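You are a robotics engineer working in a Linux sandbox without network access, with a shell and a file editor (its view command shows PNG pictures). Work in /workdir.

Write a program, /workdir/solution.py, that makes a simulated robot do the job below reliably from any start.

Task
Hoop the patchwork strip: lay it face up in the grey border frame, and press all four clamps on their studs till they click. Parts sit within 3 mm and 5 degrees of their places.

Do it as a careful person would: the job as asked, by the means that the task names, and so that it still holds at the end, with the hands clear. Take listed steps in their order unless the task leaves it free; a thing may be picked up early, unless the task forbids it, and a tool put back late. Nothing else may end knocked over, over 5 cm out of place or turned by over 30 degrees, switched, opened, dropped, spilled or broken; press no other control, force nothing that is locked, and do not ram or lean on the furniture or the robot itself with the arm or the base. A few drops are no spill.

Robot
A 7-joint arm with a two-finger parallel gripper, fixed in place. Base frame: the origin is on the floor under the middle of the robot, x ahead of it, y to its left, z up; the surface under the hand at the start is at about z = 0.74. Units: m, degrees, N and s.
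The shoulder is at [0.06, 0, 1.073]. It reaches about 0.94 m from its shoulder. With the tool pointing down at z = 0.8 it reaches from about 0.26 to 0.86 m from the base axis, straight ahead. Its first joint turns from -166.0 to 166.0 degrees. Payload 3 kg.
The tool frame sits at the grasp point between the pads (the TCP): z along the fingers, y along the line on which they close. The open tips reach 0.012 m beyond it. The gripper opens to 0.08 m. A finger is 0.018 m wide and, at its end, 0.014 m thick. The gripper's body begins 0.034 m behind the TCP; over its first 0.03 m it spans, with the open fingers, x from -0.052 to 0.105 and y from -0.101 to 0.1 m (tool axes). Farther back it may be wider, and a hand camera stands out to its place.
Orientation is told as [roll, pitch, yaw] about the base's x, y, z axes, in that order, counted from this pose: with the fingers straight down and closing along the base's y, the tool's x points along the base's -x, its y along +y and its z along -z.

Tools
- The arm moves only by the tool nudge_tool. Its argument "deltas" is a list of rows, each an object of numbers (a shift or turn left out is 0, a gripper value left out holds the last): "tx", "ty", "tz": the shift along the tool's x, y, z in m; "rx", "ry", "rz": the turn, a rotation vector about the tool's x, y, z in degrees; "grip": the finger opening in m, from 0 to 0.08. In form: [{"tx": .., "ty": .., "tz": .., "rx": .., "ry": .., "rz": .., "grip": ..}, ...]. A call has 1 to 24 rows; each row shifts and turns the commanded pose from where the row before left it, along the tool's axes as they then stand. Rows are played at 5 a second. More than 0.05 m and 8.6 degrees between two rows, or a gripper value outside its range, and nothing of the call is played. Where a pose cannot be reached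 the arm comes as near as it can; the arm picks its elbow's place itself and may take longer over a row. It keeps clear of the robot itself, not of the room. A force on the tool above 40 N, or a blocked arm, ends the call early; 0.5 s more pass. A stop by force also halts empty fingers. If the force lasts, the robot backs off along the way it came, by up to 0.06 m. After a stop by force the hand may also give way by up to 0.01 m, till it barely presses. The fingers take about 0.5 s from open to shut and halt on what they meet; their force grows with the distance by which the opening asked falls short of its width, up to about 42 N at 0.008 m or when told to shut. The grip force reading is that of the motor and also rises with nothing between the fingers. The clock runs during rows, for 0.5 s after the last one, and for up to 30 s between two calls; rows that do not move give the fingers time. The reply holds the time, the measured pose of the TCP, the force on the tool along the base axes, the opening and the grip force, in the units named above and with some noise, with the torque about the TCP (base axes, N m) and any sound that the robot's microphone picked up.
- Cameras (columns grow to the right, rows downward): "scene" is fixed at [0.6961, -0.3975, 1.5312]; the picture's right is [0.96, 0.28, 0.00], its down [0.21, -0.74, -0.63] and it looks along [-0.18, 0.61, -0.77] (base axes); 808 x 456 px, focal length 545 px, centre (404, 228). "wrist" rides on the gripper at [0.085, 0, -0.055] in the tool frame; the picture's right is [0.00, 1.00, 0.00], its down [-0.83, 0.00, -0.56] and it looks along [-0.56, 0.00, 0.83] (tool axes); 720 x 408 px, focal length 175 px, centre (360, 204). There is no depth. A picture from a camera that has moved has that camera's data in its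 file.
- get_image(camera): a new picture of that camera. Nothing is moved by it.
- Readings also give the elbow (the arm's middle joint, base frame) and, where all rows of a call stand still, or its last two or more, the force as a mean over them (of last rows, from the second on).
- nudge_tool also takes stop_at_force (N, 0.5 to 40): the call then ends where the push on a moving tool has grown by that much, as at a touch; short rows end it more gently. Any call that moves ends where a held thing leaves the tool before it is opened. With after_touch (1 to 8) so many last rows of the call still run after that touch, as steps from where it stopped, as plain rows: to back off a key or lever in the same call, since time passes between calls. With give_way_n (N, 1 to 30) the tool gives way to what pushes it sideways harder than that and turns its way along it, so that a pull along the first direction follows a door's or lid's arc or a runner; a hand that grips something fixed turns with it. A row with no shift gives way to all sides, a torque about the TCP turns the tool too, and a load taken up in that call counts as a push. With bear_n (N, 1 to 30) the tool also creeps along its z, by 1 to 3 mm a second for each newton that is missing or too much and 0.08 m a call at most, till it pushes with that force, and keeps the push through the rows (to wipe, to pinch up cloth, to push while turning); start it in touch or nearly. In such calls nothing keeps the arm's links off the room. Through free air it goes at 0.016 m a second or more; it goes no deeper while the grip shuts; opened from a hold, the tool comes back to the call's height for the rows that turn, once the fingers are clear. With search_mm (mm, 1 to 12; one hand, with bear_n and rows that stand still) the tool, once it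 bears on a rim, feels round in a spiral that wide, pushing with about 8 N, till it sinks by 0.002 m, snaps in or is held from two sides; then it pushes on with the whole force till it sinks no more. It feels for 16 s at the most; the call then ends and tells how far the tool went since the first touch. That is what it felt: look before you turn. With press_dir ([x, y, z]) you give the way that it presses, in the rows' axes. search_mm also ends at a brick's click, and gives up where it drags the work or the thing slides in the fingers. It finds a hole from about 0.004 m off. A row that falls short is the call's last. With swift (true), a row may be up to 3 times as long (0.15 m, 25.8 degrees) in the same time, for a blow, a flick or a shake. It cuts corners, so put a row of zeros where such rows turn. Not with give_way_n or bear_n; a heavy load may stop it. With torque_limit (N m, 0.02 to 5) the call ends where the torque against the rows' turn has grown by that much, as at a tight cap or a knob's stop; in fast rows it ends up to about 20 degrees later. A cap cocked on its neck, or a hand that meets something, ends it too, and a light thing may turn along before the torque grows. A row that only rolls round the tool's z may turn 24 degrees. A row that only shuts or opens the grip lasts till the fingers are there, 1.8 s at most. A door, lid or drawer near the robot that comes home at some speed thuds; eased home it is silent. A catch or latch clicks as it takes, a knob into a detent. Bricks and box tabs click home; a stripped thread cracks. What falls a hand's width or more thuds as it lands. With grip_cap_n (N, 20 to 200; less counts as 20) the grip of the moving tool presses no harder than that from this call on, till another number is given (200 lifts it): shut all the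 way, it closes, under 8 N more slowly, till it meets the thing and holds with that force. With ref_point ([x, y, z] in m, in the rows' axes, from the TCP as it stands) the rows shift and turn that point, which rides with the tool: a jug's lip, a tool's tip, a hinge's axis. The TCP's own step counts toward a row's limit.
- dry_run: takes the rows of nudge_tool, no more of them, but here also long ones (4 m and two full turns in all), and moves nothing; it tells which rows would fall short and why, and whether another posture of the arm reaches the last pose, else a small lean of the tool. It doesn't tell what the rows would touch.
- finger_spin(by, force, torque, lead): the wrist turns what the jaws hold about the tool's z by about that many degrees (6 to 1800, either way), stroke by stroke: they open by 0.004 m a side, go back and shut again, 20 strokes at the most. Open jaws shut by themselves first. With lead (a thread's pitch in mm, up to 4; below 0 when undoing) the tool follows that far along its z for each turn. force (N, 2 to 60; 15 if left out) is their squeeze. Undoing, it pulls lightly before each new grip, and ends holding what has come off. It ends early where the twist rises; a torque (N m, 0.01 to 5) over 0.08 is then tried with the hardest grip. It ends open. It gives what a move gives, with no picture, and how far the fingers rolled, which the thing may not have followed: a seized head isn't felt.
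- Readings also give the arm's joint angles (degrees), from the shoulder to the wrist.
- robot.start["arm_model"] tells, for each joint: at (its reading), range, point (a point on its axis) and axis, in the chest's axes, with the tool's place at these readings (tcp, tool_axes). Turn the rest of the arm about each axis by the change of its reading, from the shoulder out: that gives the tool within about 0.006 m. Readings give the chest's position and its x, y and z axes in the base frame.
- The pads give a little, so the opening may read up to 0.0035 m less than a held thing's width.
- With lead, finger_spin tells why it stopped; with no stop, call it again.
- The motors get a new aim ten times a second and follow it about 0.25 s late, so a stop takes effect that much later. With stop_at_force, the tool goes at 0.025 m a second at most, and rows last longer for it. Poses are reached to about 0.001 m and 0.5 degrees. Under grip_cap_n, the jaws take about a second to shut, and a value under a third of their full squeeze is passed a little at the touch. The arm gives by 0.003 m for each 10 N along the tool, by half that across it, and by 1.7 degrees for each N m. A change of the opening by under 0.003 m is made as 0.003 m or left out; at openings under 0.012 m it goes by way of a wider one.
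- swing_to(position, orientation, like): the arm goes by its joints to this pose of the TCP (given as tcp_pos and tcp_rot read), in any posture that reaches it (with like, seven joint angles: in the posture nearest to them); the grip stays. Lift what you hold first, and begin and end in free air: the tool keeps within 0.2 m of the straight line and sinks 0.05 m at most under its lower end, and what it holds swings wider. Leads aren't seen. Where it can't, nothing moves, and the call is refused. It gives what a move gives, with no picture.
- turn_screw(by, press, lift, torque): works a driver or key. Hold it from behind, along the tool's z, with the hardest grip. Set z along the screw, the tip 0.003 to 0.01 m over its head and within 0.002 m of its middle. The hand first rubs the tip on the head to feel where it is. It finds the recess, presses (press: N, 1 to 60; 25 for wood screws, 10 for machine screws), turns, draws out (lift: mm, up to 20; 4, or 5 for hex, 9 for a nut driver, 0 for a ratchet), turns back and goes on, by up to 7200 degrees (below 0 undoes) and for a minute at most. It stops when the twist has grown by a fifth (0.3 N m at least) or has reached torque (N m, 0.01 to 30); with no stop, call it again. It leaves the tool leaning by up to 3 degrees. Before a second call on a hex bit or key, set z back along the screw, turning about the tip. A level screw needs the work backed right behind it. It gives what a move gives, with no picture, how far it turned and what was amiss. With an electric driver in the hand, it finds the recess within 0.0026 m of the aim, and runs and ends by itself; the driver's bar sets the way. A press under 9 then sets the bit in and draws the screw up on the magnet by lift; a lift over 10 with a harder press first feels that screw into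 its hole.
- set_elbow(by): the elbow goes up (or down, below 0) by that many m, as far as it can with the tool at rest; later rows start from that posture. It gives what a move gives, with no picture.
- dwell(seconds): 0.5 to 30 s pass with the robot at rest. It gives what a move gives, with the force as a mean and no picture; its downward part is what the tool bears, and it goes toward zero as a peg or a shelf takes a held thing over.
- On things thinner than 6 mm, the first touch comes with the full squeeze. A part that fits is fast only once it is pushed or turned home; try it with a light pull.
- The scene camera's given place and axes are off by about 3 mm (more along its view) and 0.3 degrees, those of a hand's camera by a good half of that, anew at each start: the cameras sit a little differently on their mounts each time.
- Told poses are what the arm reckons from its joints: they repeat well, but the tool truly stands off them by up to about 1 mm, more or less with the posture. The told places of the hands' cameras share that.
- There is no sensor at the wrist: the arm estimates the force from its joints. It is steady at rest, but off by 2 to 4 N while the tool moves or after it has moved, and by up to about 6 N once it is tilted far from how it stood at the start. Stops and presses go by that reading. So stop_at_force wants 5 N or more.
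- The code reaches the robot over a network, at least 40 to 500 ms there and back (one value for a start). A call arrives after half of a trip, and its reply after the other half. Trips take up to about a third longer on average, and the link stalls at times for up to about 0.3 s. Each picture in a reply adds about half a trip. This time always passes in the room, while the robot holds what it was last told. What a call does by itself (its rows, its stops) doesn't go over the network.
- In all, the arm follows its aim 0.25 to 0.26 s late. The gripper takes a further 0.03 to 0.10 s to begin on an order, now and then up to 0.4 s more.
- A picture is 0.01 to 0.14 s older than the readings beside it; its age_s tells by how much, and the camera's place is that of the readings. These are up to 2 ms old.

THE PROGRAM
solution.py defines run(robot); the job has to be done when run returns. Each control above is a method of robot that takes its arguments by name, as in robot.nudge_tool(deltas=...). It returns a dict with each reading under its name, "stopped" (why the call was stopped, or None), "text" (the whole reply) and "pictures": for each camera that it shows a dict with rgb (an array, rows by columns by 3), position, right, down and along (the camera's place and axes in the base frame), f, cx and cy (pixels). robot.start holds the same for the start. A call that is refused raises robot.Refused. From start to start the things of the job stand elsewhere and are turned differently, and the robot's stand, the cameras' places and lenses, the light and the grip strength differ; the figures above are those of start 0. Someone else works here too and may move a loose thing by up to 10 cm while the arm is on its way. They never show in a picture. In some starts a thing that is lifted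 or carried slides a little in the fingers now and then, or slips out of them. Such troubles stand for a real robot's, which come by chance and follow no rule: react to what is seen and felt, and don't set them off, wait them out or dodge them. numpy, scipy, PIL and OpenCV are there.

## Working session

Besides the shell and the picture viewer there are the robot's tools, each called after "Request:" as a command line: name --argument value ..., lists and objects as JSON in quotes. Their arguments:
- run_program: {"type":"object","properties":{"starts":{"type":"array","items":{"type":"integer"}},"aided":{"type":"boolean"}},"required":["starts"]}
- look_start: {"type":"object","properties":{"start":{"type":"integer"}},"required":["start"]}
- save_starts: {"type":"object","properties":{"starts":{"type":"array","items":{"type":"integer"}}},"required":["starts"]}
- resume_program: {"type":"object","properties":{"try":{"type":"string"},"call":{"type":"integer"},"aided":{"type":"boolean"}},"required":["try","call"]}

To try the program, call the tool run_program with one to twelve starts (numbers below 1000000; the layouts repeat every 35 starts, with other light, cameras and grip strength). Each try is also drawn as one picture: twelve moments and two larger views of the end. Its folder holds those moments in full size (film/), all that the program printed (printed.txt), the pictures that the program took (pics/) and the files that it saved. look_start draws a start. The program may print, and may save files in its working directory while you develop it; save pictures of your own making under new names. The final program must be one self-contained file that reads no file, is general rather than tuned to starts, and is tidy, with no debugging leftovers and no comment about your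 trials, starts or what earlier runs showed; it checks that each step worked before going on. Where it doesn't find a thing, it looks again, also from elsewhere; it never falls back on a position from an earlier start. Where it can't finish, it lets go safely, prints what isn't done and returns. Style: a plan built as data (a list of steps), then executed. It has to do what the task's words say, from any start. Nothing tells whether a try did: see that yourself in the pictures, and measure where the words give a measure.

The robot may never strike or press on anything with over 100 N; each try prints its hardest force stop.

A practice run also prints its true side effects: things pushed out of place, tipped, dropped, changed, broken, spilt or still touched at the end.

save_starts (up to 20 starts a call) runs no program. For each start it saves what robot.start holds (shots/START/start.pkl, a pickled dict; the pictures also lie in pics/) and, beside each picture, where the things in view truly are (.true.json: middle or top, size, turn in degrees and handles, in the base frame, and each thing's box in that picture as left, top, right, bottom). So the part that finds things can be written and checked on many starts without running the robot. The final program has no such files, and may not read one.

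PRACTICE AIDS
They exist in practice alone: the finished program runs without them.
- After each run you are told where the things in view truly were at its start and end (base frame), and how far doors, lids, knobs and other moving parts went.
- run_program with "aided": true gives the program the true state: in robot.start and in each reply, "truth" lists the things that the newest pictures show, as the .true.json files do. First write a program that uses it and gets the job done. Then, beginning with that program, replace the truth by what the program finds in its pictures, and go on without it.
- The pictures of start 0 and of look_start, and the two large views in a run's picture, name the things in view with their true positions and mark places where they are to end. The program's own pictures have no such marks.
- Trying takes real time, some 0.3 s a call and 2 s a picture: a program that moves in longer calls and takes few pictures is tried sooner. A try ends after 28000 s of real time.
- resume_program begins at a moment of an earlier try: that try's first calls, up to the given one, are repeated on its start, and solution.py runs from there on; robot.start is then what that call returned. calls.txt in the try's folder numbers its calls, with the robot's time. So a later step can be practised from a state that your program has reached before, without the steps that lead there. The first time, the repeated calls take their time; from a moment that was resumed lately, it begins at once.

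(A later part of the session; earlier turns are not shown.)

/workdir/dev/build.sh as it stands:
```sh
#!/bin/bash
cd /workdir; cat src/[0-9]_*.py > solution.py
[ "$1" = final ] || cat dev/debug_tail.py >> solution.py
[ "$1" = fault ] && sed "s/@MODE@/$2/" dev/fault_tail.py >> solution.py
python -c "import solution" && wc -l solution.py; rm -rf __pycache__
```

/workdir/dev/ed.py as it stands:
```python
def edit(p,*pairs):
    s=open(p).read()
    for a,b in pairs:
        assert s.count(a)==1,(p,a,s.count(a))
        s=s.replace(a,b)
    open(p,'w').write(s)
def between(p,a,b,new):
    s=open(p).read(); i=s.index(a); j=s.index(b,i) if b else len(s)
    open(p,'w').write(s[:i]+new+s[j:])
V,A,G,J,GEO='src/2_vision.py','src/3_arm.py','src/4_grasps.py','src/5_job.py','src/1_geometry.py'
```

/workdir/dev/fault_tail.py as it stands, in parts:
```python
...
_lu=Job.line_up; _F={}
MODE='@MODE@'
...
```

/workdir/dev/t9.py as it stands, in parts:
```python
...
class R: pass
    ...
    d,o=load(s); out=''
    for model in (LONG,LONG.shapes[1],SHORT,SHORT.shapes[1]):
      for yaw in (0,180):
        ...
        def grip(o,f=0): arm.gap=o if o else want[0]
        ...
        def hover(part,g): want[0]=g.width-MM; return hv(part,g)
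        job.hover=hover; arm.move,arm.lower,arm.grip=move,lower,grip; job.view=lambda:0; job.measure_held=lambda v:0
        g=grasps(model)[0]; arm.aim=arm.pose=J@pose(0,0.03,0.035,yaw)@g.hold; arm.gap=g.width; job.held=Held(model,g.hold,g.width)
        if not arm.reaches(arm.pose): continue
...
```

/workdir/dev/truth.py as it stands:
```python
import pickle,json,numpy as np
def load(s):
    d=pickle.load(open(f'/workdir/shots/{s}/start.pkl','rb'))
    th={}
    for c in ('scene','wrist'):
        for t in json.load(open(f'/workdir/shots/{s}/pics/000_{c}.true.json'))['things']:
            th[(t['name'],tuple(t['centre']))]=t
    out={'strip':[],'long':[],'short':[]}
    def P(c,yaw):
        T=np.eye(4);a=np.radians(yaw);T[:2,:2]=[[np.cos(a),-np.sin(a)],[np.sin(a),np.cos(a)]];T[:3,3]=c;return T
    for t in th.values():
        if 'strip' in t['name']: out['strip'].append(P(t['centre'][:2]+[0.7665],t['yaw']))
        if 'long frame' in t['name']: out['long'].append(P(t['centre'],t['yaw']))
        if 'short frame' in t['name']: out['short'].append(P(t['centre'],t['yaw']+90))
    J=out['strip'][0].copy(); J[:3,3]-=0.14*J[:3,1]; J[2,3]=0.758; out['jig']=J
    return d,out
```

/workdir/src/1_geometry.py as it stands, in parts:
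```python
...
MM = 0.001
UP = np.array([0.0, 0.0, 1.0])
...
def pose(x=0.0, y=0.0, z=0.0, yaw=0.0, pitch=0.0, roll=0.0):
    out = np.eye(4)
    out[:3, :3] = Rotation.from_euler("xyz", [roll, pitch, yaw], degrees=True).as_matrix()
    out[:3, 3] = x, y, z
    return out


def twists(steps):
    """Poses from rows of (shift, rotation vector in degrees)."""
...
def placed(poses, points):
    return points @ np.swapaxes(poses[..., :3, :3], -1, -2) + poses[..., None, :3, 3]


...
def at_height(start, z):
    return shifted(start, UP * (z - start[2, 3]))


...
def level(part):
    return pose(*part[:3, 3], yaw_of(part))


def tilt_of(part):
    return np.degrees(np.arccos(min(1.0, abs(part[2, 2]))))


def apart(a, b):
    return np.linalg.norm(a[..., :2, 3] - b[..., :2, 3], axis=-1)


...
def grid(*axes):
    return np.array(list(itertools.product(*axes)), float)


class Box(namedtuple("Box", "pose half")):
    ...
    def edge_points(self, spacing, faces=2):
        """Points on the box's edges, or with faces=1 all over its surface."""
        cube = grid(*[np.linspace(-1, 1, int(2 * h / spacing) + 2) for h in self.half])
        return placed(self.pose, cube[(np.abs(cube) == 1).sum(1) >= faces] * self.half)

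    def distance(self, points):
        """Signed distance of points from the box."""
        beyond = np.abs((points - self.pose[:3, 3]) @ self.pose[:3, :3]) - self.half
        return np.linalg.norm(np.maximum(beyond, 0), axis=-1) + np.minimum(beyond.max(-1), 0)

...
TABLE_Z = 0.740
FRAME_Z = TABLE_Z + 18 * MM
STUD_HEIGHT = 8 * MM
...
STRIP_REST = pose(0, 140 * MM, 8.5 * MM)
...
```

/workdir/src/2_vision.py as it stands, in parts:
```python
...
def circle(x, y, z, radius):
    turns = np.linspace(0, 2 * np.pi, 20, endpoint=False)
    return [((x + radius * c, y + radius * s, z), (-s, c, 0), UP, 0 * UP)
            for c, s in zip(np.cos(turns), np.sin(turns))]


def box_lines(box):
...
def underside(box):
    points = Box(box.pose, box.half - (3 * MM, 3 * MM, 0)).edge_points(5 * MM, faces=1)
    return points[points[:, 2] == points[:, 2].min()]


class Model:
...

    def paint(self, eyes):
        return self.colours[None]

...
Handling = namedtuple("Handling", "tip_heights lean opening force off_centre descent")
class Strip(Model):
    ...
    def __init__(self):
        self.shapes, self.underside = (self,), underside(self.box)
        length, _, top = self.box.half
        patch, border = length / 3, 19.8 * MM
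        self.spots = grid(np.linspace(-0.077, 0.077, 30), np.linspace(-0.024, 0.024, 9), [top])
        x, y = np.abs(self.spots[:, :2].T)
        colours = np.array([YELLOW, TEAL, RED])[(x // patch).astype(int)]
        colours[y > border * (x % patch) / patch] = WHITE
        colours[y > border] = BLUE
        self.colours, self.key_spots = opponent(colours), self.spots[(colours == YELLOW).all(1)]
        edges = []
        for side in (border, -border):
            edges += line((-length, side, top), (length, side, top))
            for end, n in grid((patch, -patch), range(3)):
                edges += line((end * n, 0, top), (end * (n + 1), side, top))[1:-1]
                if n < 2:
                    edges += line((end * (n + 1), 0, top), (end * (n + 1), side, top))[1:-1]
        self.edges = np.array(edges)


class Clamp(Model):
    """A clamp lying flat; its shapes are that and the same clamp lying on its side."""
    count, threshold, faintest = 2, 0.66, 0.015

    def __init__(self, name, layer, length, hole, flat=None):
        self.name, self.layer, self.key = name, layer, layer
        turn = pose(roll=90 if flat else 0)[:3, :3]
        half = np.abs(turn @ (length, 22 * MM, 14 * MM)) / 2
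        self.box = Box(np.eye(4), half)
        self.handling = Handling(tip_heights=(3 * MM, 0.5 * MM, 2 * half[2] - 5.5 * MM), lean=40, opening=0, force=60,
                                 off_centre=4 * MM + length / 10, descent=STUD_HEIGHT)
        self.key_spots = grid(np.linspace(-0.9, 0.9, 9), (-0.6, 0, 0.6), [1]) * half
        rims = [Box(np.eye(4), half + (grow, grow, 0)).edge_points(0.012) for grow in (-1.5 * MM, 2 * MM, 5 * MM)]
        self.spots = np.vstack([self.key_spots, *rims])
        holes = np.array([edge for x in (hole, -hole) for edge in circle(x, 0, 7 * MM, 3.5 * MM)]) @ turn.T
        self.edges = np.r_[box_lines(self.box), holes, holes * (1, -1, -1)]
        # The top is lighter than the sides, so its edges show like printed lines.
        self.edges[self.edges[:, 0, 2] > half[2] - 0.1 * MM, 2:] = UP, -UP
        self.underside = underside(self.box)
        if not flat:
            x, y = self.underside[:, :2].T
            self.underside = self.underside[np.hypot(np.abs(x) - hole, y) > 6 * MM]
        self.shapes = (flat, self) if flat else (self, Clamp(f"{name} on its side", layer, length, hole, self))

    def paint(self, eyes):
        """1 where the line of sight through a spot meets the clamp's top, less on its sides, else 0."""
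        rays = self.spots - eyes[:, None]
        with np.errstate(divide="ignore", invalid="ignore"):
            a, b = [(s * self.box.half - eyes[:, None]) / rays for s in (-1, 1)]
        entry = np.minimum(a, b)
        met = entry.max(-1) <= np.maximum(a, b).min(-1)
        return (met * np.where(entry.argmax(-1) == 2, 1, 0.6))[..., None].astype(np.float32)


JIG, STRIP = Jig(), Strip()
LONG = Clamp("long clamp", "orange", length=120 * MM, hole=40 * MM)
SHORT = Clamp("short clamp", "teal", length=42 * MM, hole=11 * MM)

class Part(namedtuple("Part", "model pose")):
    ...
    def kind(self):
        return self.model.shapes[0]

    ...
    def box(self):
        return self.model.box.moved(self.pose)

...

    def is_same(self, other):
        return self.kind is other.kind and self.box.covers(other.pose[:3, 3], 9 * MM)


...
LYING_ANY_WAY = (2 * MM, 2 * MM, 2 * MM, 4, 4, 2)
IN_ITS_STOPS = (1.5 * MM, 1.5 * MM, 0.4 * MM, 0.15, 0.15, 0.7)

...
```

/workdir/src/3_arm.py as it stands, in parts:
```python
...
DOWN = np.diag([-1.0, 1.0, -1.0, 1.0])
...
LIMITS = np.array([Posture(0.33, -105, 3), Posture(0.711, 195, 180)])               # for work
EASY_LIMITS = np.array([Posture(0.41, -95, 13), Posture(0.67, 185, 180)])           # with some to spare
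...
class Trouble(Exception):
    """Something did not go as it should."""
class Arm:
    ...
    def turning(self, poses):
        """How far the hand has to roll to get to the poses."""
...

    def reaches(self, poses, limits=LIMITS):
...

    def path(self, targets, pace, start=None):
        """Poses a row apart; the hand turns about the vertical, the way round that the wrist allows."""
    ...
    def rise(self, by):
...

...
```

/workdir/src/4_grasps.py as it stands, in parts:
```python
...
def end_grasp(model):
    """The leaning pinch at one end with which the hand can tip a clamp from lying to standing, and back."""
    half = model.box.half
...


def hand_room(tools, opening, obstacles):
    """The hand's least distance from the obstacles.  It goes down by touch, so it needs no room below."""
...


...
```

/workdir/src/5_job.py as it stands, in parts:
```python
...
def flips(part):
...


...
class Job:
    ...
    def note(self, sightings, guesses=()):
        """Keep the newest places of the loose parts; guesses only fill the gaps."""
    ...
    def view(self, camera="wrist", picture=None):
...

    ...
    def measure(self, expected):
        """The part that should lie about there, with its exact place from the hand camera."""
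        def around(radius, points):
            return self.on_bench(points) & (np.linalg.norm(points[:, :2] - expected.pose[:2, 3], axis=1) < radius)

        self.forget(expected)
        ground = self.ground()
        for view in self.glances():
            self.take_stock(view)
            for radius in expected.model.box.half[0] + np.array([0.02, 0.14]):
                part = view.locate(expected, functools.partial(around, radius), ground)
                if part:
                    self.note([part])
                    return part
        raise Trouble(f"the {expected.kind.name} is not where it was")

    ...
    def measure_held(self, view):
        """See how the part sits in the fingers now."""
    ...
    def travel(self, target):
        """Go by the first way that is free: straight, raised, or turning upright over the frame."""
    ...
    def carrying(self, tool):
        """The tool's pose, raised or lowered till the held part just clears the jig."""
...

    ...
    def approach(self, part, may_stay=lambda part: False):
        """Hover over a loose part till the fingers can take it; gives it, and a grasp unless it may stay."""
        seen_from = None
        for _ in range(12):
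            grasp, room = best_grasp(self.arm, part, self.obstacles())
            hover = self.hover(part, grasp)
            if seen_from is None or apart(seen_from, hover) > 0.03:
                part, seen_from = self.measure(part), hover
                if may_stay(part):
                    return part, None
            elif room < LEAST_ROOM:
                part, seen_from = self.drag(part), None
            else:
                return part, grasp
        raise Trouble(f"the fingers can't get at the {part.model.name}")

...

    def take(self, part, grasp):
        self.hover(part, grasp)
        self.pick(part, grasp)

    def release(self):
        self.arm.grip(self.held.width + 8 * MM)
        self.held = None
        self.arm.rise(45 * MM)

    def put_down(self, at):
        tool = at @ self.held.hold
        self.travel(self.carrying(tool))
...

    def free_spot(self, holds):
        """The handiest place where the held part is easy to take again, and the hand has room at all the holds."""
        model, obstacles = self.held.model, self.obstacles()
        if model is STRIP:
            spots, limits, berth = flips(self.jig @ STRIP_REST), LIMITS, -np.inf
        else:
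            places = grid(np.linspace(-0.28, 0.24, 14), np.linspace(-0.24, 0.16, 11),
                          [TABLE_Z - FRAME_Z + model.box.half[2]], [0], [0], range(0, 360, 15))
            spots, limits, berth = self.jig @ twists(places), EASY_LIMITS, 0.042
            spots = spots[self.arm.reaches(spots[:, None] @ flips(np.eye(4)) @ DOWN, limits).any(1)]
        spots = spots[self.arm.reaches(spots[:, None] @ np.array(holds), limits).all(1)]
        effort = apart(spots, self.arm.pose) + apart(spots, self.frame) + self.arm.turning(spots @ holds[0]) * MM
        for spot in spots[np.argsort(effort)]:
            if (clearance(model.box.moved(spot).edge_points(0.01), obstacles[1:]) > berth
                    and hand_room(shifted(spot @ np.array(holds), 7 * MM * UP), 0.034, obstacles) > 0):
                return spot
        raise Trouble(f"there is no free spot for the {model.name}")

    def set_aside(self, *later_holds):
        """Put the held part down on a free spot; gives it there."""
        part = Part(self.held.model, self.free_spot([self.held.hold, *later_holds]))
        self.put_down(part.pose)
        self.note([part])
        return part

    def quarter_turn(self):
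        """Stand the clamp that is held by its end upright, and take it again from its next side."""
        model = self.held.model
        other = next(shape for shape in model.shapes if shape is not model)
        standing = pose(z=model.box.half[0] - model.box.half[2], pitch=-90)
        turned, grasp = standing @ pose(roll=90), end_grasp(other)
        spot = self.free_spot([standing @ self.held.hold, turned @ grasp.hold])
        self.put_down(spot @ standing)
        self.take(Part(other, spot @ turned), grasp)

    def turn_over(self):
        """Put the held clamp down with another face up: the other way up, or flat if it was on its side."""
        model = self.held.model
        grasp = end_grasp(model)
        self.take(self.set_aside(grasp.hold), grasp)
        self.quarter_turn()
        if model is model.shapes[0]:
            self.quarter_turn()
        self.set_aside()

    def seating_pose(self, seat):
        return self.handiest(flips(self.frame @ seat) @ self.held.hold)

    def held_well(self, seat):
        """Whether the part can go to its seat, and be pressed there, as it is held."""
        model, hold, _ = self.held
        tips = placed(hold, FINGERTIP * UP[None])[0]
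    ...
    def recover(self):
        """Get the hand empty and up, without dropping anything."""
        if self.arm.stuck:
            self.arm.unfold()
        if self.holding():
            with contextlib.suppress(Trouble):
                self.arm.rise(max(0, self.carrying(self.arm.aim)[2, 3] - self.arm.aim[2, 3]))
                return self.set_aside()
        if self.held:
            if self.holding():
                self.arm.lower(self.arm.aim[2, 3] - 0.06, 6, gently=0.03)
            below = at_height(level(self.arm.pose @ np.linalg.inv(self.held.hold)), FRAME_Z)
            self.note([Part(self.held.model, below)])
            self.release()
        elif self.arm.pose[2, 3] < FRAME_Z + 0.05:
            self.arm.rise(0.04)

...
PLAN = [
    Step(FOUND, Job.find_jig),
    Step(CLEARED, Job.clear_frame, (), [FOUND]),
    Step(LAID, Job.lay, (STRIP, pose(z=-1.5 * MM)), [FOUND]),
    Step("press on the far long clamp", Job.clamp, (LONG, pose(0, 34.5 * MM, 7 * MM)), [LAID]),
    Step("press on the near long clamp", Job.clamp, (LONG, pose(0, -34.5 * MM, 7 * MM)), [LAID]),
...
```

```bash
cd /workdir; python - <<'E'
import sys; sys.path.insert(0,'dev')
from ed import *
between(V,"class Clamp(Model):","    def paint(self, eyes):\n        \"\"\"1 where",'''class Clamp(Model):
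    """A clamp in one of its shapes; the turn leads from lying flat to that."""
    count, threshold, faintest = 2, 0.66, 0.015

    @classmethod
    def in_all_shapes(cls, name, **sizes):
        ways = ("", pose()), (" on its side", pose(roll=90)), (" on its end", pose(pitch=-90))
        shapes = tuple(cls(name + words, turn, **sizes) for words, turn in ways)
        for shape in shapes:
            shape.shapes = shapes
        return shapes[0]

    def __init__(self, name, turn, layer, length, hole):
        self.name, self.turn, self.layer, self.key = name, turn, layer, layer
        half = np.abs(turn[:3, :3] @ (length, 22 * MM, 14 * MM)) / 2
        self.box, height = Box(np.eye(4), half), 2 * half[2]
        tip_heights = (height - 12 * MM,) if half[2] > half[0] else (3 * MM, 0.5 * MM, height - 5.5 * MM)
        self.handling = Handling(tip_heights, lean=40, opening=0, force=60, off_centre=4 * MM + length / 10,
                                 descent=STUD_HEIGHT)
        self.key_spots = grid(np.linspace(-0.9, 0.9, 9), (-0.6, 0, 0.6), [1]) * half
        rims = [Box(np.eye(4), half + (grow, grow, 0)).edge_points(0.012) for grow in (-1.5 * MM, 2 * MM, 5 * MM)]
        self.spots = np.vstack([self.key_spots, *rims])
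        holes = np.array([edge for x in (hole, -hole) for edge in circle(x, 0, 7 * MM, 3.5 * MM)])
        self.edges = np.r_[box_lines(self.box), np.r_[holes, holes * (1, -1, -1)] @ turn[:3, :3].T]
        # The top is lighter than the sides, so its edges show like printed lines.
        self.edges[self.edges[:, 0, 2] > half[2] - 0.1 * MM, 2:] = UP, -UP
        self.underside = underside(self.box)
        if tilt_of(turn) == 0:
            x, y = self.underside[:, :2].T
            self.underside = self.underside[np.hypot(np.abs(x) - hole, y) > 6 * MM]

''')
edit(V,('''LONG = Clamp("long clamp", "orange", length=120 * MM, hole=40 * MM)
SHORT = Clamp("short clamp", "teal", length=42 * MM, hole=11 * MM)''','''LONG = Clamp.in_all_shapes("long clamp", layer="orange", length=120 * MM, hole=40 * MM)
SHORT = Clamp.in_all_shapes("short clamp", layer="teal", length=42 * MM, hole=11 * MM)'''),
("        self.shapes, self.underside = (self,), underside(self.box)","        self.shapes, self.turn, self.underside = (self,), pose(), underside(self.box)"),
('''    def is_same(self, other):''','''    def as_shape(self, shape):
        """The same thing in the same place, told in another shape's axes."""
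        return Part(shape, self.pose @ self.model.turn @ np.linalg.inv(shape.turn))

    def uprightest(self):
        return min(map(self.as_shape, self.model.shapes), key=lambda part: tilt_of(part.pose))

    def resting(self, shape):
        """A guess at the thing after a fall: level in that shape, on or beside the jig."""
        return Part(shape, at_height(level(self.pose), FRAME_Z + shape.box.half[2] - self.kind.box.half[2]))

    def is_same(self, other):'''),
("IN_ITS_STOPS = (","AS_PUT_DOWN = (4 * MM, 4 * MM, 0.4 * MM, 0.3, 0.3, 4)\nIN_ITS_STOPS = ("))
edit(J,("for radius in expected.model.box.half[0] +","for radius in expected.kind.box.half[0] +"),
("if seen_from is None or apart(seen_from, hover) > 0.03:","if seen_from is None or np.linalg.norm((seen_from - hover)[:3, 3]) > 0.03:"),
('''    def take(self, part, grasp):
        self.hover(part, grasp)
''','''    def take(self, part, grasp):
        """Take a part that has just been put down, in a given way."""
        expected = part.uprightest()
        self.note([expected])
        self.hover(part, grasp)
        fit = self.view().fit(*expected, AS_PUT_DOWN)
        if fit.support < 0.55:
            raise Trouble(f"the {expected.model.name} did not stay as it was put")
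        part = Part(expected.model, fit.pose).as_shape(part.model)
        self.hover(part, grasp)
'''),
('''            below = at_height(level(self.arm.pose @ np.linalg.inv(self.held.hold)), FRAME_Z)
            self.note([Part(self.held.model, below)])
            self.release()
''','''            part = Part(self.held.model, self.arm.pose @ np.linalg.inv(self.held.hold)).uprightest()
            self.note([part.resting(part.model)])
            self.release()
        elif "limit" in (self.arm.stopped or ""):
            # What the hand has met may be a clamp that stands on its end.
            self.arm.rise(0.05)
            self.note([part.resting(part.model.shapes[-1]) for part in self.loose
                       if apart(part.pose, self.arm.pose) < 0.12])
'''))
between(J,"    def free_spot(self, holds):","    def set_aside(",'''    def free_spot(self, holds):
        """The handiest place where the held part is easy to take again, and the hand has room at all the holds."""
        model, obstacles = self.held.model, self.obstacles()[1:]
        if model is STRIP:
            places, demands = flips(self.jig @ STRIP_REST), [(LIMITS, -np.inf)]
        else:
            places = self.jig @ twists(grid(np.linspace(-0.28, 0.24, 14), np.linspace(-0.24, 0.16, 11),
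                                            [TABLE_Z - FRAME_Z + model.box.half[2]], [0], [0], range(0, 360, 5)))
            places = places[self.arm.reaches(places[:, None] @ flips(np.eye(4)) @ DOWN, EASY_LIMITS).any(1)]
            demands = [(EASY_LIMITS, 0.042), (LIMITS, 0.042), (LIMITS, 0.025)]
        outline = model.box.edge_points(0.01)
        for limits, berth in demands:
            spots = places[self.arm.reaches(places[:, None] @ holds, limits).all(1)]
            effort = apart(spots, self.arm.pose) + apart(spots, self.frame) + self.arm.turning(spots @ holds[0]) * MM
            for spot in spots[np.argsort(effort)]:
                if (all(box.distance(placed(spot, outline)).min() > berth for box in obstacles)
                        and (model is STRIP or hand_room(spot @ holds, 0.034, obstacles) > 5 * MM)):
                    return spot
        raise Trouble(f"there is no free spot for the {model.name}")

''')
between(J,"    def set_aside(","    def seating_pose(",'''    def set_aside(self, *later_holds):
        """Put the held part down on a free spot; gives it there."""
        part = Part(self.held.model, self.free_spot(np.array([self.held.hold, *later_holds])))
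        self.put_down(part.pose)
        self.note([part])
        return part

    def quarter_turn(self):
        """Stand the clamp that is held by its end upright, and take it again from its next side."""
        model = self.held.model
        flat, on_side, _ = model.shapes
        other = on_side if model is flat else flat
        standing = pose(z=model.box.half[0] - model.box.half[2], pitch=-90)
        turned, grasp = standing @ pose(roll=90), end_grasp(other)
        spot = self.free_spot(np.array([standing @ self.held.hold, turned @ grasp.hold]))
        self.travel(self.carrying(spot @ standing @ self.held.hold))
        self.measure_held(self.view())
        self.put_down(spot @ standing)
        self.take(Part(other, spot @ turned), grasp)

    def turn_over(self):
        """Put the held clamp down flat: the other way up, if it lay flat before."""
        model = self.held.model
        flat, on_side, on_end = model.shapes
        lying, quarters = {flat: (flat, 2), on_side: (on_side, 1), on_end: (flat, 0)}[model]
        grasp = end_grasp(lying)
        part = self.set_aside(Part(model, pose()).as_shape(lying).pose @ grasp.hold)
        self.take(part.as_shape(lying), grasp)
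        for _ in range(quarters):
            self.quarter_turn()
        self.set_aside()

''')
E
cat >> dev/fault_tail.py <<'E'
if MODE=='stand':
    def _line_up3(self,seat):
        key=seat.tobytes()
        if self.held.model is STRIP or key in _F: return _lu(self,seat)
        if 'rng' not in _F: _F['rng']=np.random.default_rng(int(np.asarray(self.robot.start['pictures']['scene']['rgb'],np.int64).sum()))
        _F[key]=1; model=self.held.model; n=_F['rng'].choice([1,2])
        g=end_grasp(model); self.take(self.set_aside(g.hold),g)
        for _ in range(n): self.quarter_turn()
        self.arm.grip(self.held.width+0.012)
        raise Trouble(f'INJECTED upright drop of {self.held.model.name}')
    Job.line_up=_line_up3
    PLAN[4:6]=[]
E
bash dev/build.sh fault stand; sed -i 's/job.view=lambda:0;/job.view=lambda:type("V",(),{"fit":lambda s,m,p,sp:Fit(p,1)})();/; s/for model in (LONG,LONG.shapes\[1\],SHORT,SHORT.shapes\[1\])/for model in LONG.shapes+SHORT.shapes/; s/J@pose(0,0.03,0.035,yaw)/J@pose(0,0.03,0.028+model.box.half[2],yaw)/' dev/t9.py; time python dev/t9.py
```

```text
1601 solution.py
0  9/7/37-61 9/7/37-61 18/4/38-54 17/5/38-58 17/5/38-58 17/10/38-52
1  9/12/41-65 9/5/42-65 17/4/38-56 17/5/43-62 17/5/44-63 17/17/53-67
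2  9/12/40-63 9/11/40-64 24/4/37-60 22/4/40-60 23/4/40-60 24/13/41-60
3  7/10/42-66 9/5/41-66 9/10/42-66 9/4/41-66 12/6/50-65 11/15/51-65 17/8/39-57 17/8/39-58 18/8/39-57 18/3/43-63 16/6/42-59 16/6/42-59
4  9/5/45-67 9/5/44-67 13/10/56-66 17/9/47-66 17/6/46-66 23/10/38-58
5  7/10/42-66 9/5/41-66 9/10/42-66 9/4/41-66 12/6/50-65 10/12/49-65 17/7/39-57 16/4/43-63 18/7/39-57 16/4/43-63 16/12/50-66 16/12/50-66
6  9/3/45-67 9/10/46-66 14/4/54-65 22/4/36-57 23/5/36-57 17/16/54-65
7  9/8/43-67 9/8/44-67 16/6/40-65 15/5/46-66 16/5/46-67 16/14/52-66
8  9/5/36-59 9/5/36-60 21/22/39-56 22/6/38-57 23/6/38-57 18/12/39-56
9  17/4/37-61 9/11/38-61 11/13/51-62 18/3/46-66 16/3/46-67 17/9/40-52
10  9/7/37-61 9/7/37-61 11/10/49-65 16/5/38-65 16/5/38-65 17/10/38-52
11  9/14/40-67 9/5/42-65 9/14/40-67 9/5/42-66 9/9/37-56 9/24/40-56 17/4/40-61 18/5/37-58 17/4/40-62 18/5/37-58 20/9/39-60 21/3/39-60
12  9/10/45-66 9/9/45-67 24/14/41-61 22/5/42-61 23/5/42-61 17/20/41-60
13  9/12/40-60 9/11/40-60 13/8/56-66 23/6/38-60 23/7/38-60 25/15/41-60
14  9/9/36-57 9/7/44-66 9/9/36-57 9/7/45-66 12/5/49-65 10/12/49-65 17/4/39-63 16/4/43-63 17/4/39-63 16/4/43-63 16/12/50-66 16/12/50-66
15  17/6/35-59 17/6/35-59 24/27/39-58 22/12/42-58 23/3/40-58 24/10/38-58
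16  9/8/36-59 9/8/36-60 21/3/35-56 22/7/40-60 23/3/40-60 21/9/39-56
17  9/7/35-58 17/7/37-61 16/17/42-54 17/3/37-58 17/3/37-58 17/10/38-52
18  9/12/37-59 9/3/39-65 10/12/37-59 9/3/40-65 16/16/43-55 10/7/43-58 16/8/45-66 16/8/42-66 16/8/45-67 16/8/42-67 19/9/39-51 18/21/42-51
19  9/4/40-63 9/4/40-63 24/3/36-58 22/6/38-58 23/6/39-58 24/9/40-58
20  9/8/44-66 9/8/44-67 24/14/41-61 22/5/42-61 23/5/42-61 23/9/40-60
21  9/7/37-61 9/7/37-61 16/17/42-54 15/5/38-66 16/5/38-66 17/10/38-52
22  9/6/43-67 9/5/43-67 9/9/42-67 9/8/42-65 12/3/46-64 10/8/45-61 16/7/45-67 16/7/44-66 16/7/44-67 16/7/44-67 16/7/46-64 16/7/46-64
23  7/8/41-66 9/8/43-66 9/6/36-64 9/6/42-66 16/17/43-55 16/6/41-59 18/8/46-66 17/8/45-66 18/8/46-67 18/8/45-67 16/27/43-56 16/27/43-56
24  17/16/40-66 9/8/39-60 21/18/42-60 17/1/38-60 17/1/38-60 21/12/43-60
25  9/10/38-61 9/11/39-61 24/4/37-60 17/8/42-61 17/9/41-61 25/11/38-60
26  9/6/44-66 9/6/44-66 9/6/44-66 9/6/44-66 12/6/50-65 16/11/40-65 16/5/44-67 16/3/44-65 16/5/44-67 16/11/44-63 16/12/50-66 16/12/50-66
27  9/7/37-61 9/7/37-61 18/4/38-54 17/5/38-58 17/3/40-58 17/10/38-52
28  16/10/35-58 16/3/33-57 16/10/35-58 16/3/33-57 12/10/50-66 11/14/51-66 17/6/37-60 18/8/40-66 17/6/39-60 19/8/41-66 17/4/37-57 17/4/37-57
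29  9/10/46-67 9/10/46-67 18/10/39-66 16/3/44-66 16/4/44-67 17/6/47-60
30  9/10/47-67 9/10/47-67 16/6/40-65 15/5/46-66 16/5/46-67 17/17/53-66
31  7/10/42-66 9/5/41-66 9/10/42-66 9/4/41-66 12/5/49-65 10/12/49-65 17/7/39-57 16/4/43-63 18/7/39-57 16/4/43-63 16/6/46-63 16/6/46-63
32  7/10/42-66 9/7/44-66 9/10/42-66 9/7/45-66 12/5/49-65 10/12/49-65 17/4/42-63 15/4/43-63 18/4/42-63 16/4/43-63 16/6/49-66 16/6/49-66
33  9/5/40-65 9/4/40-62 9/11/39-63 9/11/39-63 16/4/35-61 16/11/36-61 18/7/39-62 17/7/39-57 19/7/39-62 17/7/39-57 16/6/42-59 16/6/42-59
34  16/9/37-59 9/10/41-61 21/3/35-56 22/4/38-62 23/4/38-62 21/9/39-56
real	5m14.120s
user	5m8.404s
sys	0m1.900s
```

Request:
run_program --starts '[48,94,46,99,100]'

```text
start 48: the program ran to its end; ended at 717 s after 327 calls; force stops 2, the hardest at 131 N; side effects: none; picture: runs/039_start48/film.png
truly, at the start (base frame, m): patchwork strip middle [0.803, 0.287, 0.766], turned -90.0 degrees; long frame clamp middle [0.511, 0.381, 0.747], turned -85.0 degrees; long frame clamp middle [0.586, 0.097, 0.747], turned 28.0 degrees; short frame clamp middle [0.554, 0.198, 0.747], turned -143.0 degrees; short frame clamp middle [0.745, 0.101, 0.747], turned -13.0 degrees; thumb nut middle [0.63, -0.043, 0.762], turned -90.0 degrees; number ring middle [0.682, -0.043, 0.76], turned -90.0 degrees; parts board middle [0.708, -0.043, 0.752], turned 0.0 degrees; tension spring middle [0.734, -0.043, 0.766], turned -90.0 degrees; tensioner block middle [0.698, -0.183, 0.788], turned -90.0 degrees; spring cup middle [0.786, -0.043, 0.76], turned -90.0 degrees; scrap tray middle [0.648, -0.333, 0.749], turned -90.0 degrees; rusty disc middle [0.808, -0.193, 0.742], turned -90.0 degrees
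truly, at the end (base frame, m): patchwork strip middle [0.664, 0.288, 0.756], turned -90.0 degrees; long frame clamp middle [0.697, 0.288, 0.765], turned 90.0 degrees; long frame clamp middle [0.586, 0.097, 0.747], turned 28.0 degrees; short frame clamp middle [0.664, 0.201, 0.765], turned 91.0 degrees; short frame clamp middle [0.745, 0.101, 0.747], turned -13.0 degrees; border frame middle [0.663, 0.288, 0.758], turned -90.0 degrees; number ring middle [0.682, -0.043, 0.76], turned -90.0 degrees; thumb nut middle [0.63, -0.043, 0.762], turned -90.0 degrees; tension spring middle [0.734, -0.043, 0.766], turned -90.0 degrees; parts board middle [0.708, -0.043, 0.752], turned 0.0 degrees; spring cup middle [0.786, -0.043, 0.76], turned -90.0 degrees; tensioner block middle [0.698, -0.183, 0.788], turned -90.0 degrees
!!!!! 156.0 INJECTED upright drop of long clamp on its side
!!!!! 376.3 the long clamp did not click
!!!!! 497.8 INJECTED upright drop of short clamp on its side
!!!!! 660.7 the short clamp did not click
!!! clicks 2 pops 0 searches 2 smooth 0 aside 9 drag 0 tip-press 0 turned 3
The strip is hooped.

start 94: the program ran to its end; ended at 460 s after 223 calls; force stops 1, the hardest at 40 N; side effects: none; picture: runs/039_start94/film.png
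truly, at the start (base frame, m): patchwork strip middle [0.803, 0.287, 0.766], turned -90.0 degrees; long frame clamp middle [0.518, 0.399, 0.747], turned 168.0 degrees; long frame clamp middle [0.497, 0.125, 0.747], turned -171.0 degrees; short frame clamp middle [0.57, 0.303, 0.747], turned 160.0 degrees; short frame clamp middle [0.801, 0.098, 0.747], turned -101.0 degrees
truly, at the end (base frame, m): patchwork strip middle [0.663, 0.287, 0.756], turned -90.0 degrees; long frame clamp middle [0.697, 0.286, 0.765], turned 90.0 degrees; long frame clamp middle [0.497, 0.125, 0.747], turned -171.0 degrees; short frame clamp middle [0.663, 0.2, 0.765], turned -90.0 degrees; short frame clamp middle [0.801, 0.098, 0.747], turned -101.0 degrees; border frame middle [0.663, 0.286, 0.758], turned -90.0 degrees; number ring middle [0.682, -0.043, 0.76], turned -90.0 degrees; thumb nut middle [0.63, -0.043, 0.762], turned -90.0 degrees; tension spring middle [0.734, -0.043, 0.766], turned -90.0 degrees; parts board middle [0.708, -0.043, 0.752], turned 0.0 degrees; spring cup middle [0.786, -0.043, 0.76], turned -90.0 degrees; tensioner block middle [0.698, -0.183, 0.788], turned -90.0 degrees
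!!!!! 164.9 INJECTED upright drop of long clamp
!!!!! 349.3 INJECTED upright drop of short clamp
!!! clicks 2 pops 0 searches 0 smooth 1 aside 5 drag 0 tip-press 0 turned 1
The strip is hooped.

start 46: the program ran to its end; ended at 569 s after 263 calls; force stops 1, the hardest at 42 N; side effects: none; picture: runs/039_start46/film.png
truly, at the start (base frame, m): patchwork strip middle [0.382, -0.683, 0.766], turned -135.0 degrees; long frame clamp middle [0.538, -0.577, 0.747], turned 162.0 degrees; long frame clamp middle [0.164, -0.801, 0.747], turned -81.0 degrees; short frame clamp middle [0.207, -0.41, 0.747], turned 170.0 degrees; short frame clamp middle [0.095, -0.716, 0.747], turned -58.0 degrees
truly, at the end (base frame, m): patchwork strip middle [0.283, -0.585, 0.756], turned -135.0 degrees; long frame clamp middle [0.538, -0.577, 0.747], turned 162.0 degrees; long frame clamp middle [0.307, -0.609, 0.765], turned 45.0 degrees; short frame clamp middle [0.221, -0.646, 0.765], turned 45.0 degrees; short frame clamp middle [0.095, -0.716, 0.747], turned -58.0 degrees; border frame middle [0.283, -0.585, 0.758], turned -135.0 degrees; number ring middle [0.063, -0.831, 0.76], turned -135.0 degrees; thumb nut middle [0.026, -0.794, 0.762], turned -135.0 degrees; tension spring middle [0.1, -0.868, 0.766], turned -135.0 degrees; parts board middle [0.081, -0.849, 0.752], turned -45.0 degrees; spring cup middle [0.136, -0.904, 0.76], turned -135.0 degrees; tensioner block middle [-0.025, -0.941, 0.788], turned -135.0 degrees
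!!!!! 74.0 the arm was stopped: stopped in row 6: the held thing left the tool; the commanded pose is now the measured one
!!!!! 187.3 the arm was stopped: stopped in row 5: the held thing left the tool; the commanded pose is now the measured one
!!!!! 310.1 INJECTED upright drop of short clamp on its side
!!!!! 518.4 the short clamp did not click
!!! clicks 2 pops 0 searches 2 smooth 0 aside 6 drag 0 tip-press 0 turned 2
The strip is hooped.

start 99: the program ran to its end; ended at 384 s after 190 calls; force stops 0; side effects: none; picture: runs/039_start99/film.png
truly, at the start (base frame, m): patchwork strip middle [0.753, 0.187, 0.766], turned -90.0 degrees; long frame clamp middle [0.633, 0.409, 0.747], turned -66.0 degrees; long frame clamp middle [0.444, 0.283, 0.747], turned 82.0 degrees; short frame clamp middle [0.514, 0.288, 0.747], turned -45.0 degrees; short frame clamp middle [0.589, 0.027, 0.747], turned -38.0 degrees; border frame middle [0.613, 0.187, 0.758], turned -90.0 degrees
truly, at the end (base frame, m): patchwork strip middle [0.614, 0.187, 0.756], turned -90.0 degrees; long frame clamp middle [0.647, 0.187, 0.765], turned -90.0 degrees; long frame clamp middle [0.45, 0.297, 0.747], turned -68.0 degrees; short frame clamp middle [0.613, 0.101, 0.765], turned -90.0 degrees; short frame clamp middle [0.414, 0.428, 0.761], turned 129.0 degrees; border frame middle [0.613, 0.187, 0.758], turned -90.0 degrees; number ring middle [0.632, -0.143, 0.76], turned -90.0 degrees; thumb nut middle [0.58, -0.143, 0.762], turned -90.0 degrees; tension spring middle [0.684, -0.143, 0.766], turned -90.0 degrees; parts board middle [0.658, -0.143, 0.752], turned 0.0 degrees; spring cup middle [0.736, -0.143, 0.76], turned -90.0 degrees; tensioner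 block middle [0.648, -0.283, 0.788], turned -90.0 degrees
!!!!! 48.5 the arm was stopped: stopped in row 5: the held thing left the tool; the commanded pose is now the measured one
!!!!! 155.6 INJECTED upright drop of long clamp
!!!!! 331.2 INJECTED upright drop of short clamp
!!! clicks 2 pops 0 searches 0 smooth 0 aside 3 drag 0 tip-press 0 turned 0
The strip is hooped.

start 100: the program ran to its end; ended at 1087 s after 349 calls; force stops 0; side effects: none; picture: runs/039_start100/film.png
truly, at the start (base frame, m): patchwork strip middle [0.753, 0.187, 0.766], turned -90.0 degrees; long frame clamp middle [0.465, 0.348, 0.747], turned 11.0 degrees; long frame clamp middle [0.691, -0.074, 0.747], turned -168.0 degrees; short frame clamp middle [0.74, 0.39, 0.747], turned 63.0 degrees; short frame clamp middle [0.493, 0.274, 0.747], turned -16.0 degrees
truly, at the end (base frame, m): patchwork strip middle [0.613, 0.188, 0.756], turned -90.0 degrees; long frame clamp middle [0.647, 0.187, 0.765], turned 90.0 degrees; long frame clamp middle [0.691, -0.074, 0.747], turned -168.0 degrees; short frame clamp middle [0.74, 0.39, 0.747], turned 63.0 degrees; short frame clamp middle [0.613, 0.101, 0.765], turned 91.0 degrees; border frame middle [0.613, 0.188, 0.758], turned -90.0 degrees; number ring middle [0.632, -0.143, 0.76], turned -90.0 degrees; thumb nut middle [0.58, -0.143, 0.762], turned -90.0 degrees; tension spring middle [0.684, -0.143, 0.766], turned -90.0 degrees; parts board middle [0.658, -0.143, 0.752], turned 0.0 degrees; spring cup middle [0.736, -0.143, 0.76], turned -90.0 degrees; tensioner block middle [0.648, -0.283, 0.788], turned -90.0 degrees
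!!!!! 176.5 the fingertips missed the long clamp
!!!!! 372.8 the fingertips missed the long clamp on its side
!!!!! 448.8 the fingertips missed the long clamp on its side
!!!!! 523.6 the fingertips missed the long clamp on its side
!!!!! 601.0 the fingertips missed the long clamp
!!!!! 824.3 INJECTED upright drop of long clamp on its side
!!!!! 1025.4 INJECTED upright drop of short clamp
!!! clicks 2 pops 0 searches 1 smooth 1 aside 7 drag 5 tip-press 0 turned 1
The strip is hooped.
```

```bash
cd /workdir; f(){ grep -v "search \|judged" runs/039_start$1/log.txt | sed 's/(the readings are.*//; s/the commanded pose.*//'; }; echo "## 48"; f 48 | grep -B5 -A8 "131 N" | cut -c1-235; echo "## 99"; grep -A45 "^!!!!! 331.2" runs/039_start99/log.txt | grep -E "MEASURED|judged|search|hover" | cut -c1-170 | head -40; echo "## 100"; f 100 | grep -E "MEASURED|!!!!!|take |grasp|drag" | cut -c1-200 | head -30
```

```text
## 48
   pic26 clamp/bring/line_up/measure_held long clamp (696.4,288.1,784.2) y-90.0 t0.4 sup 0.99 moved [-0.2, -0.4, 0.1, 0.1, 0.1, -0.2]
   pic26 clamp/bring/line_up/measure_frame frame (660.9,287.9,758.4) y-89.6 t0.1 sup 0.64 moved [0.1, -1.0, 0.4, -0.1, -0.1, 0.3]
250.4 bring/line_up/move/follow n4  [0.6967, 0.2891, 0.7828] [0.4, 0.8, 90.8] e[0.9, 0.6, -0.6]/0.5 F[-0.9, 0.3, -0.9] g0.021/50.1 J[-14, 66, 52, 84, -58, 59, -38]~-66 
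254.7 clamp/set_on_studs/lower/follow n21 [16] [0.6972, 0.2891, 0.7725] [0.1, 0.4, 90.8] e[1.2, 0.6, 13.1]/0.7 F[-0.2, -0.8, 0.0] g0.021/49.9 J[-14, 67, 51, 84, -58, 58, -38]~-66 TOUCH18
258.2 press_held/press/lower/follow n22 [33] [0.697, 0.2899, 0.7725] [0.0, 0.6, 90.9] e[1.0, 1.4, 28.6]/0.6 F[-0.6, -2.4, 3.8] g0.021/50.2 J[-14, 67, 50, 84, -58, 58, -38]~-66 TOUCH14
260.1 press_held/press/lower/follow n10 [39] [0.6979, 0.2947, 0.7796] [-0.2, -0.2, 90.6] e[1.9, 6.2, 37.1]/1.3 F[-4.8, -0.6, -0.3] g0.0211/49.5 J[-13, 66, 51, 84, -57, 57, -38]~-66 stopped in row 6: the force on the tool passed its lim
261.6 lift/rise/move/follow n4  [0.6989, 0.2946, 0.7913] [-0.2, -0.1, 90.8] e[2.9, 6.1, 0.2]/1.3 F[-0.7, 0.0, -3.1] g0.0211/49.3 J[-14, 65, 51, 85, -56, 58, -39]~-66 
263.0 lift/rise/move/follow n3  [0.6971, 0.2888, 0.7908] [-0.2, 0.9, 90.8] e[1.1, 0.3, -0.3]/0.4 F[-0.5, 2.0, -2.7] g0.0211/49.7 J[-14, 64, 51, 85, -56, 58, -38]~-65 
   pic27 clamp/press_held/lift/measure_held long clamp (696.6,282.8,785.6) y-89.8 t0.2 sup 0.96 moved [5.7, -0.6, 0.9, 0.0, -0.3, -0.6]
268.6 put_down/travel/move/follow n20  [0.5056, 0.3221, 0.7893] [0.2, 0.8, -48.6] e[0.3, -0.8, -0.9]/0.8 F[-0.6, -0.8, -3.0] g0.0211/50.1 J[-3, 36, 36, 124, -39, 31, 111]~82 
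270.0 put_down/travel/move/follow n3  [0.5055, 0.3219, 0.7897] [0.3, 0.8, -49.1] e[0.2, -1.0, -0.5]/0.4 F[0.6, -0.2, -1.3] g0.0211/49.8 J[-1, 35, 34, 124, -37, 31, 110]~83 
273.8 set_aside/put_down/lower/follow n17 [6] [0.5061, 0.3223, 0.7522] [0.2, 0.8, -49.1] e[0.7, -0.4, 3.0]/0.3 F[-0.7, -0.8, 0.7] g0.0211/50.1 J[11, 38, 22, 123, -31, 25, 106]~83 TOUCH15
274.9 set_aside/put_down/release/grip n2 [200] [0.5062, 0.3223, 0.7522] [0.2, 0.8, -49.1] e[0.8, -0.4, 0.0]/0.3 F[-0.4, -1.4, 0.3] g0.0301/0.1 J[11, 38, 22, 123, -31, 25, 106]~83 
277.1 release/rise/move/follow n7  [0.5055, 0.3219, 0.7973] [0.2, 0.8, -49.2] e[0.1, -0.8, 0.1]/0.2 F[-0.9, 0.3, -2.1] g0.0301/0.0 J[8, 31, 26, 125, -26, 28, 103]~83 
## 99
339.8 hover/travel/move/follow n22  [0.5181, 0.3946, 0.8188] [-0.1, -6.6, 84.0] e[1.0, 0.3, 0.6]/0.3 F[-2.7, 0.3, 1.4] g0.03/0.1 J[-10, 46, 50, 115, -50, 38, -13]~-54 
341.7 hover/travel/move/follow n6  [0.5352, 0.3873, 0.81] [0.1, -0.3, 59.4] e[0.9, 0.4, 0.0]/0.5 F[-0.9, -0.1, 0.5] g0.03/0.0 J[-3, 45, 44, 110, -45, 44, 8]~-21 
342.8 bring/approach/hover/grip n2 [200] [0.5351, 0.3874, 0.8101] [0.1, -0.3, 59.8] e[0.8, 0.4, 0.1]/0.3 F[-1.4, -0.2, 0.3] g0.0342/0.1 J[-3, 45, 44, 110, -45, 44, 8]~-21
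   pic38 search long clamp 0.50(448.1,296.6,747.0) y-69.7 t0.0
   pic38 search short clamp 0.90(534.8,386.4,747.0) y61.1 t0.0 0.78(391.1,460.8,747.0) y124.0 t0.0 0.63(407.2,438.1,747.0) y-53.0 t0.0
   pic38 search short clamp 0.90(534.8,386.4,747.0) y61.0 t0.0 0.46(520.7,380.2,747.0) y-36.3 t0.0
   pic38 measure/locate/examine/judged short clamp (534.8,387.5,746.8) y60.0 t0.1 sup 1.00 moved [0.9, 0.6, -0.2, -0.0, 0.1, -1.0]
   MEASURED short clamp (-200.6,-79.5,-11.2) y150.3 t0.1
345.0 hover/travel/move/follow n3  [0.5351, 0.3874, 0.8101] [0.1, -0.3, 59.8] e[0.3, -0.1, 0.3]/0.4 F[-1.4, -0.2, 0.3] g0.0342/0.1 J[-3, 45, 44, 110, -45, 44, 8]~-21 
## 100
   grasp c6.0 room2.1 off0 z7.8 lean10 sl6 w22/34 stretch 0.447
   MEASURED long clamp on its side (-152.4,-141.8,-5.6) y98.4 t24.0
   grasp c4.0 room1.9 off0 z5.8 lean0 sl-6 w14/26 stretch 0.430
   MEASURED long clamp (-160.9,-147.6,-11.5) y-79.5 t0.3
   grasp c0.0 room5.4 off0 z3.0 lean0 sl0 w22/34 stretch 0.459
   grasp c6.8 room2.2 off6 z7.8 lean10 sl6 w22/34 stretch 0.448
   MEASURED long clamp (4.4,-16.1,9.6) y179.1 t37.9
171.3 approach/drag/touch/grip n2 [200] [0.5831, 0.1828, 0.8404] [0.1, 0.1, 89.3] e[-0.1, -0.2, 0.2]/0.2 F[0.8, 0.5, 0.3] g0.0042/0.0 J[-4, 24, 22, 126, -17, 33, -58]~-70 
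176.5 drag/touch/lower/follow n16 [5] [0.5832, 0.1825, 0.7776] [0.1, 0.1, 89.3] e[-0.0, -0.5, 0.4]/0.2 F[0.6, -1.0, 3.0] g0.0042/0.0 J[0, 33, 18, 124, -22, 26, -55]~-70 
!!!!! 176.5 the fingertips missed the long clamp
   grasp c6.0 room-1.4 off0 z7.8 lean10 sl6 w22/34 stretch 0.453
   MEASURED long clamp on its side (3.2,-27.9,17.5) y-9.4 t41.4
   MEASURED long clamp on its side (-151.0,-153.9,-4.6) y95.3 t26.4
   grasp c6.0 room2.7 off0 z7.4 lean10 sl-6 w14/26 stretch 0.437
   MEASURED long clamp (-160.8,-160.2,-11.6) y100.0 t0.2
   grasp c0.0 room5.3 off0 z3.0 lean0 sl0 w22/34 stretch 0.450
   grasp c9.0 room4.0 off0 z6.4 lean0 sl11 w22/34 stretch 0.452
   MEASURED long clamp on its side (4.9,-23.4,12.1) y176.5 t38.3
367.6 approach/drag/touch/grip n2 [200] [0.5739, 0.1851, 0.8457] [0.1, 0.0, 86.3] e[0.3, 0.4, -0.1]/0.3 F[-0.3, 0.1, -0.7] g0.0042/0.1 J[-7, 23, 26, 128, -18, 33, -54]~-67 
372.8 drag/touch/lower/follow n16 [5] [0.5737, 0.1848, 0.7824] [0.1, 0.0, 86.3] e[0.1, 0.1, -0.4]/0.3 F[0.9, -1.7, 2.1] g0.0042/0.2 J[-3, 32, 20, 126, -25, 26, -49]~-67 
!!!!! 372.8 the fingertips missed the long clamp on its side
   grasp c6.0 room-1.9 off0 z7.8 lean10 sl6 w22/34 stretch 0.449
   MEASURED long clamp on its side (3.2,-26.1,15.6) y-7.5 t39.8
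443.7 approach/drag/touch/grip n2 [200] [0.5714, 0.1894, 0.849] [0.0, 0.0, 82.7] e[0.1, 0.5, -0.0]/0.1 F[0.9, -0.4, 1.0] g0.0045/0.1 J[-12, 24, 31, 128, -22, 34, -47]~-62 
448.8 drag/touch/lower/follow n16 [5] [0.5711, 0.1899, 0.786] [0.0, 0.0, 82.7] e[-0.2, 0.9, -0.0]/0.1 F[0.9, -1.0, 1.3] g0.0045/0.1 J[-7, 32, 25, 126, -29, 28, -42]~-62 
!!!!! 448.8 the fingertips missed the long clamp on its side
   grasp c6.8 room-1.9 off-6 z7.8 lean10 sl6 w22/34 stretch 0.451
   MEASURED long clamp on its side (3.6,-26.7,16.2) y171.8 t40.3
518.4 approach/drag/touch/grip n2 [200] [0.571, 0.1896, 0.85] [0.1, 0.0, 81.8] e[0.2, 0.6, 0.4]/0.1 F[0.4, -0.7, 2.2] g0.003/0.1 J[-14, 24, 33, 128, -24, 34, -45]~-62 
523.6 drag/touch/lower/follow n16 [5] [0.5708, 0.19, 0.7862] [0.0, 0.0, 81.9] e[0.2, 1.0, -0.4]/0.1 F[2.0, -0.3, 2.4] g0.003/0.0 J[-9, 33, 27, 126, -31, 28, -40]~-61 
```

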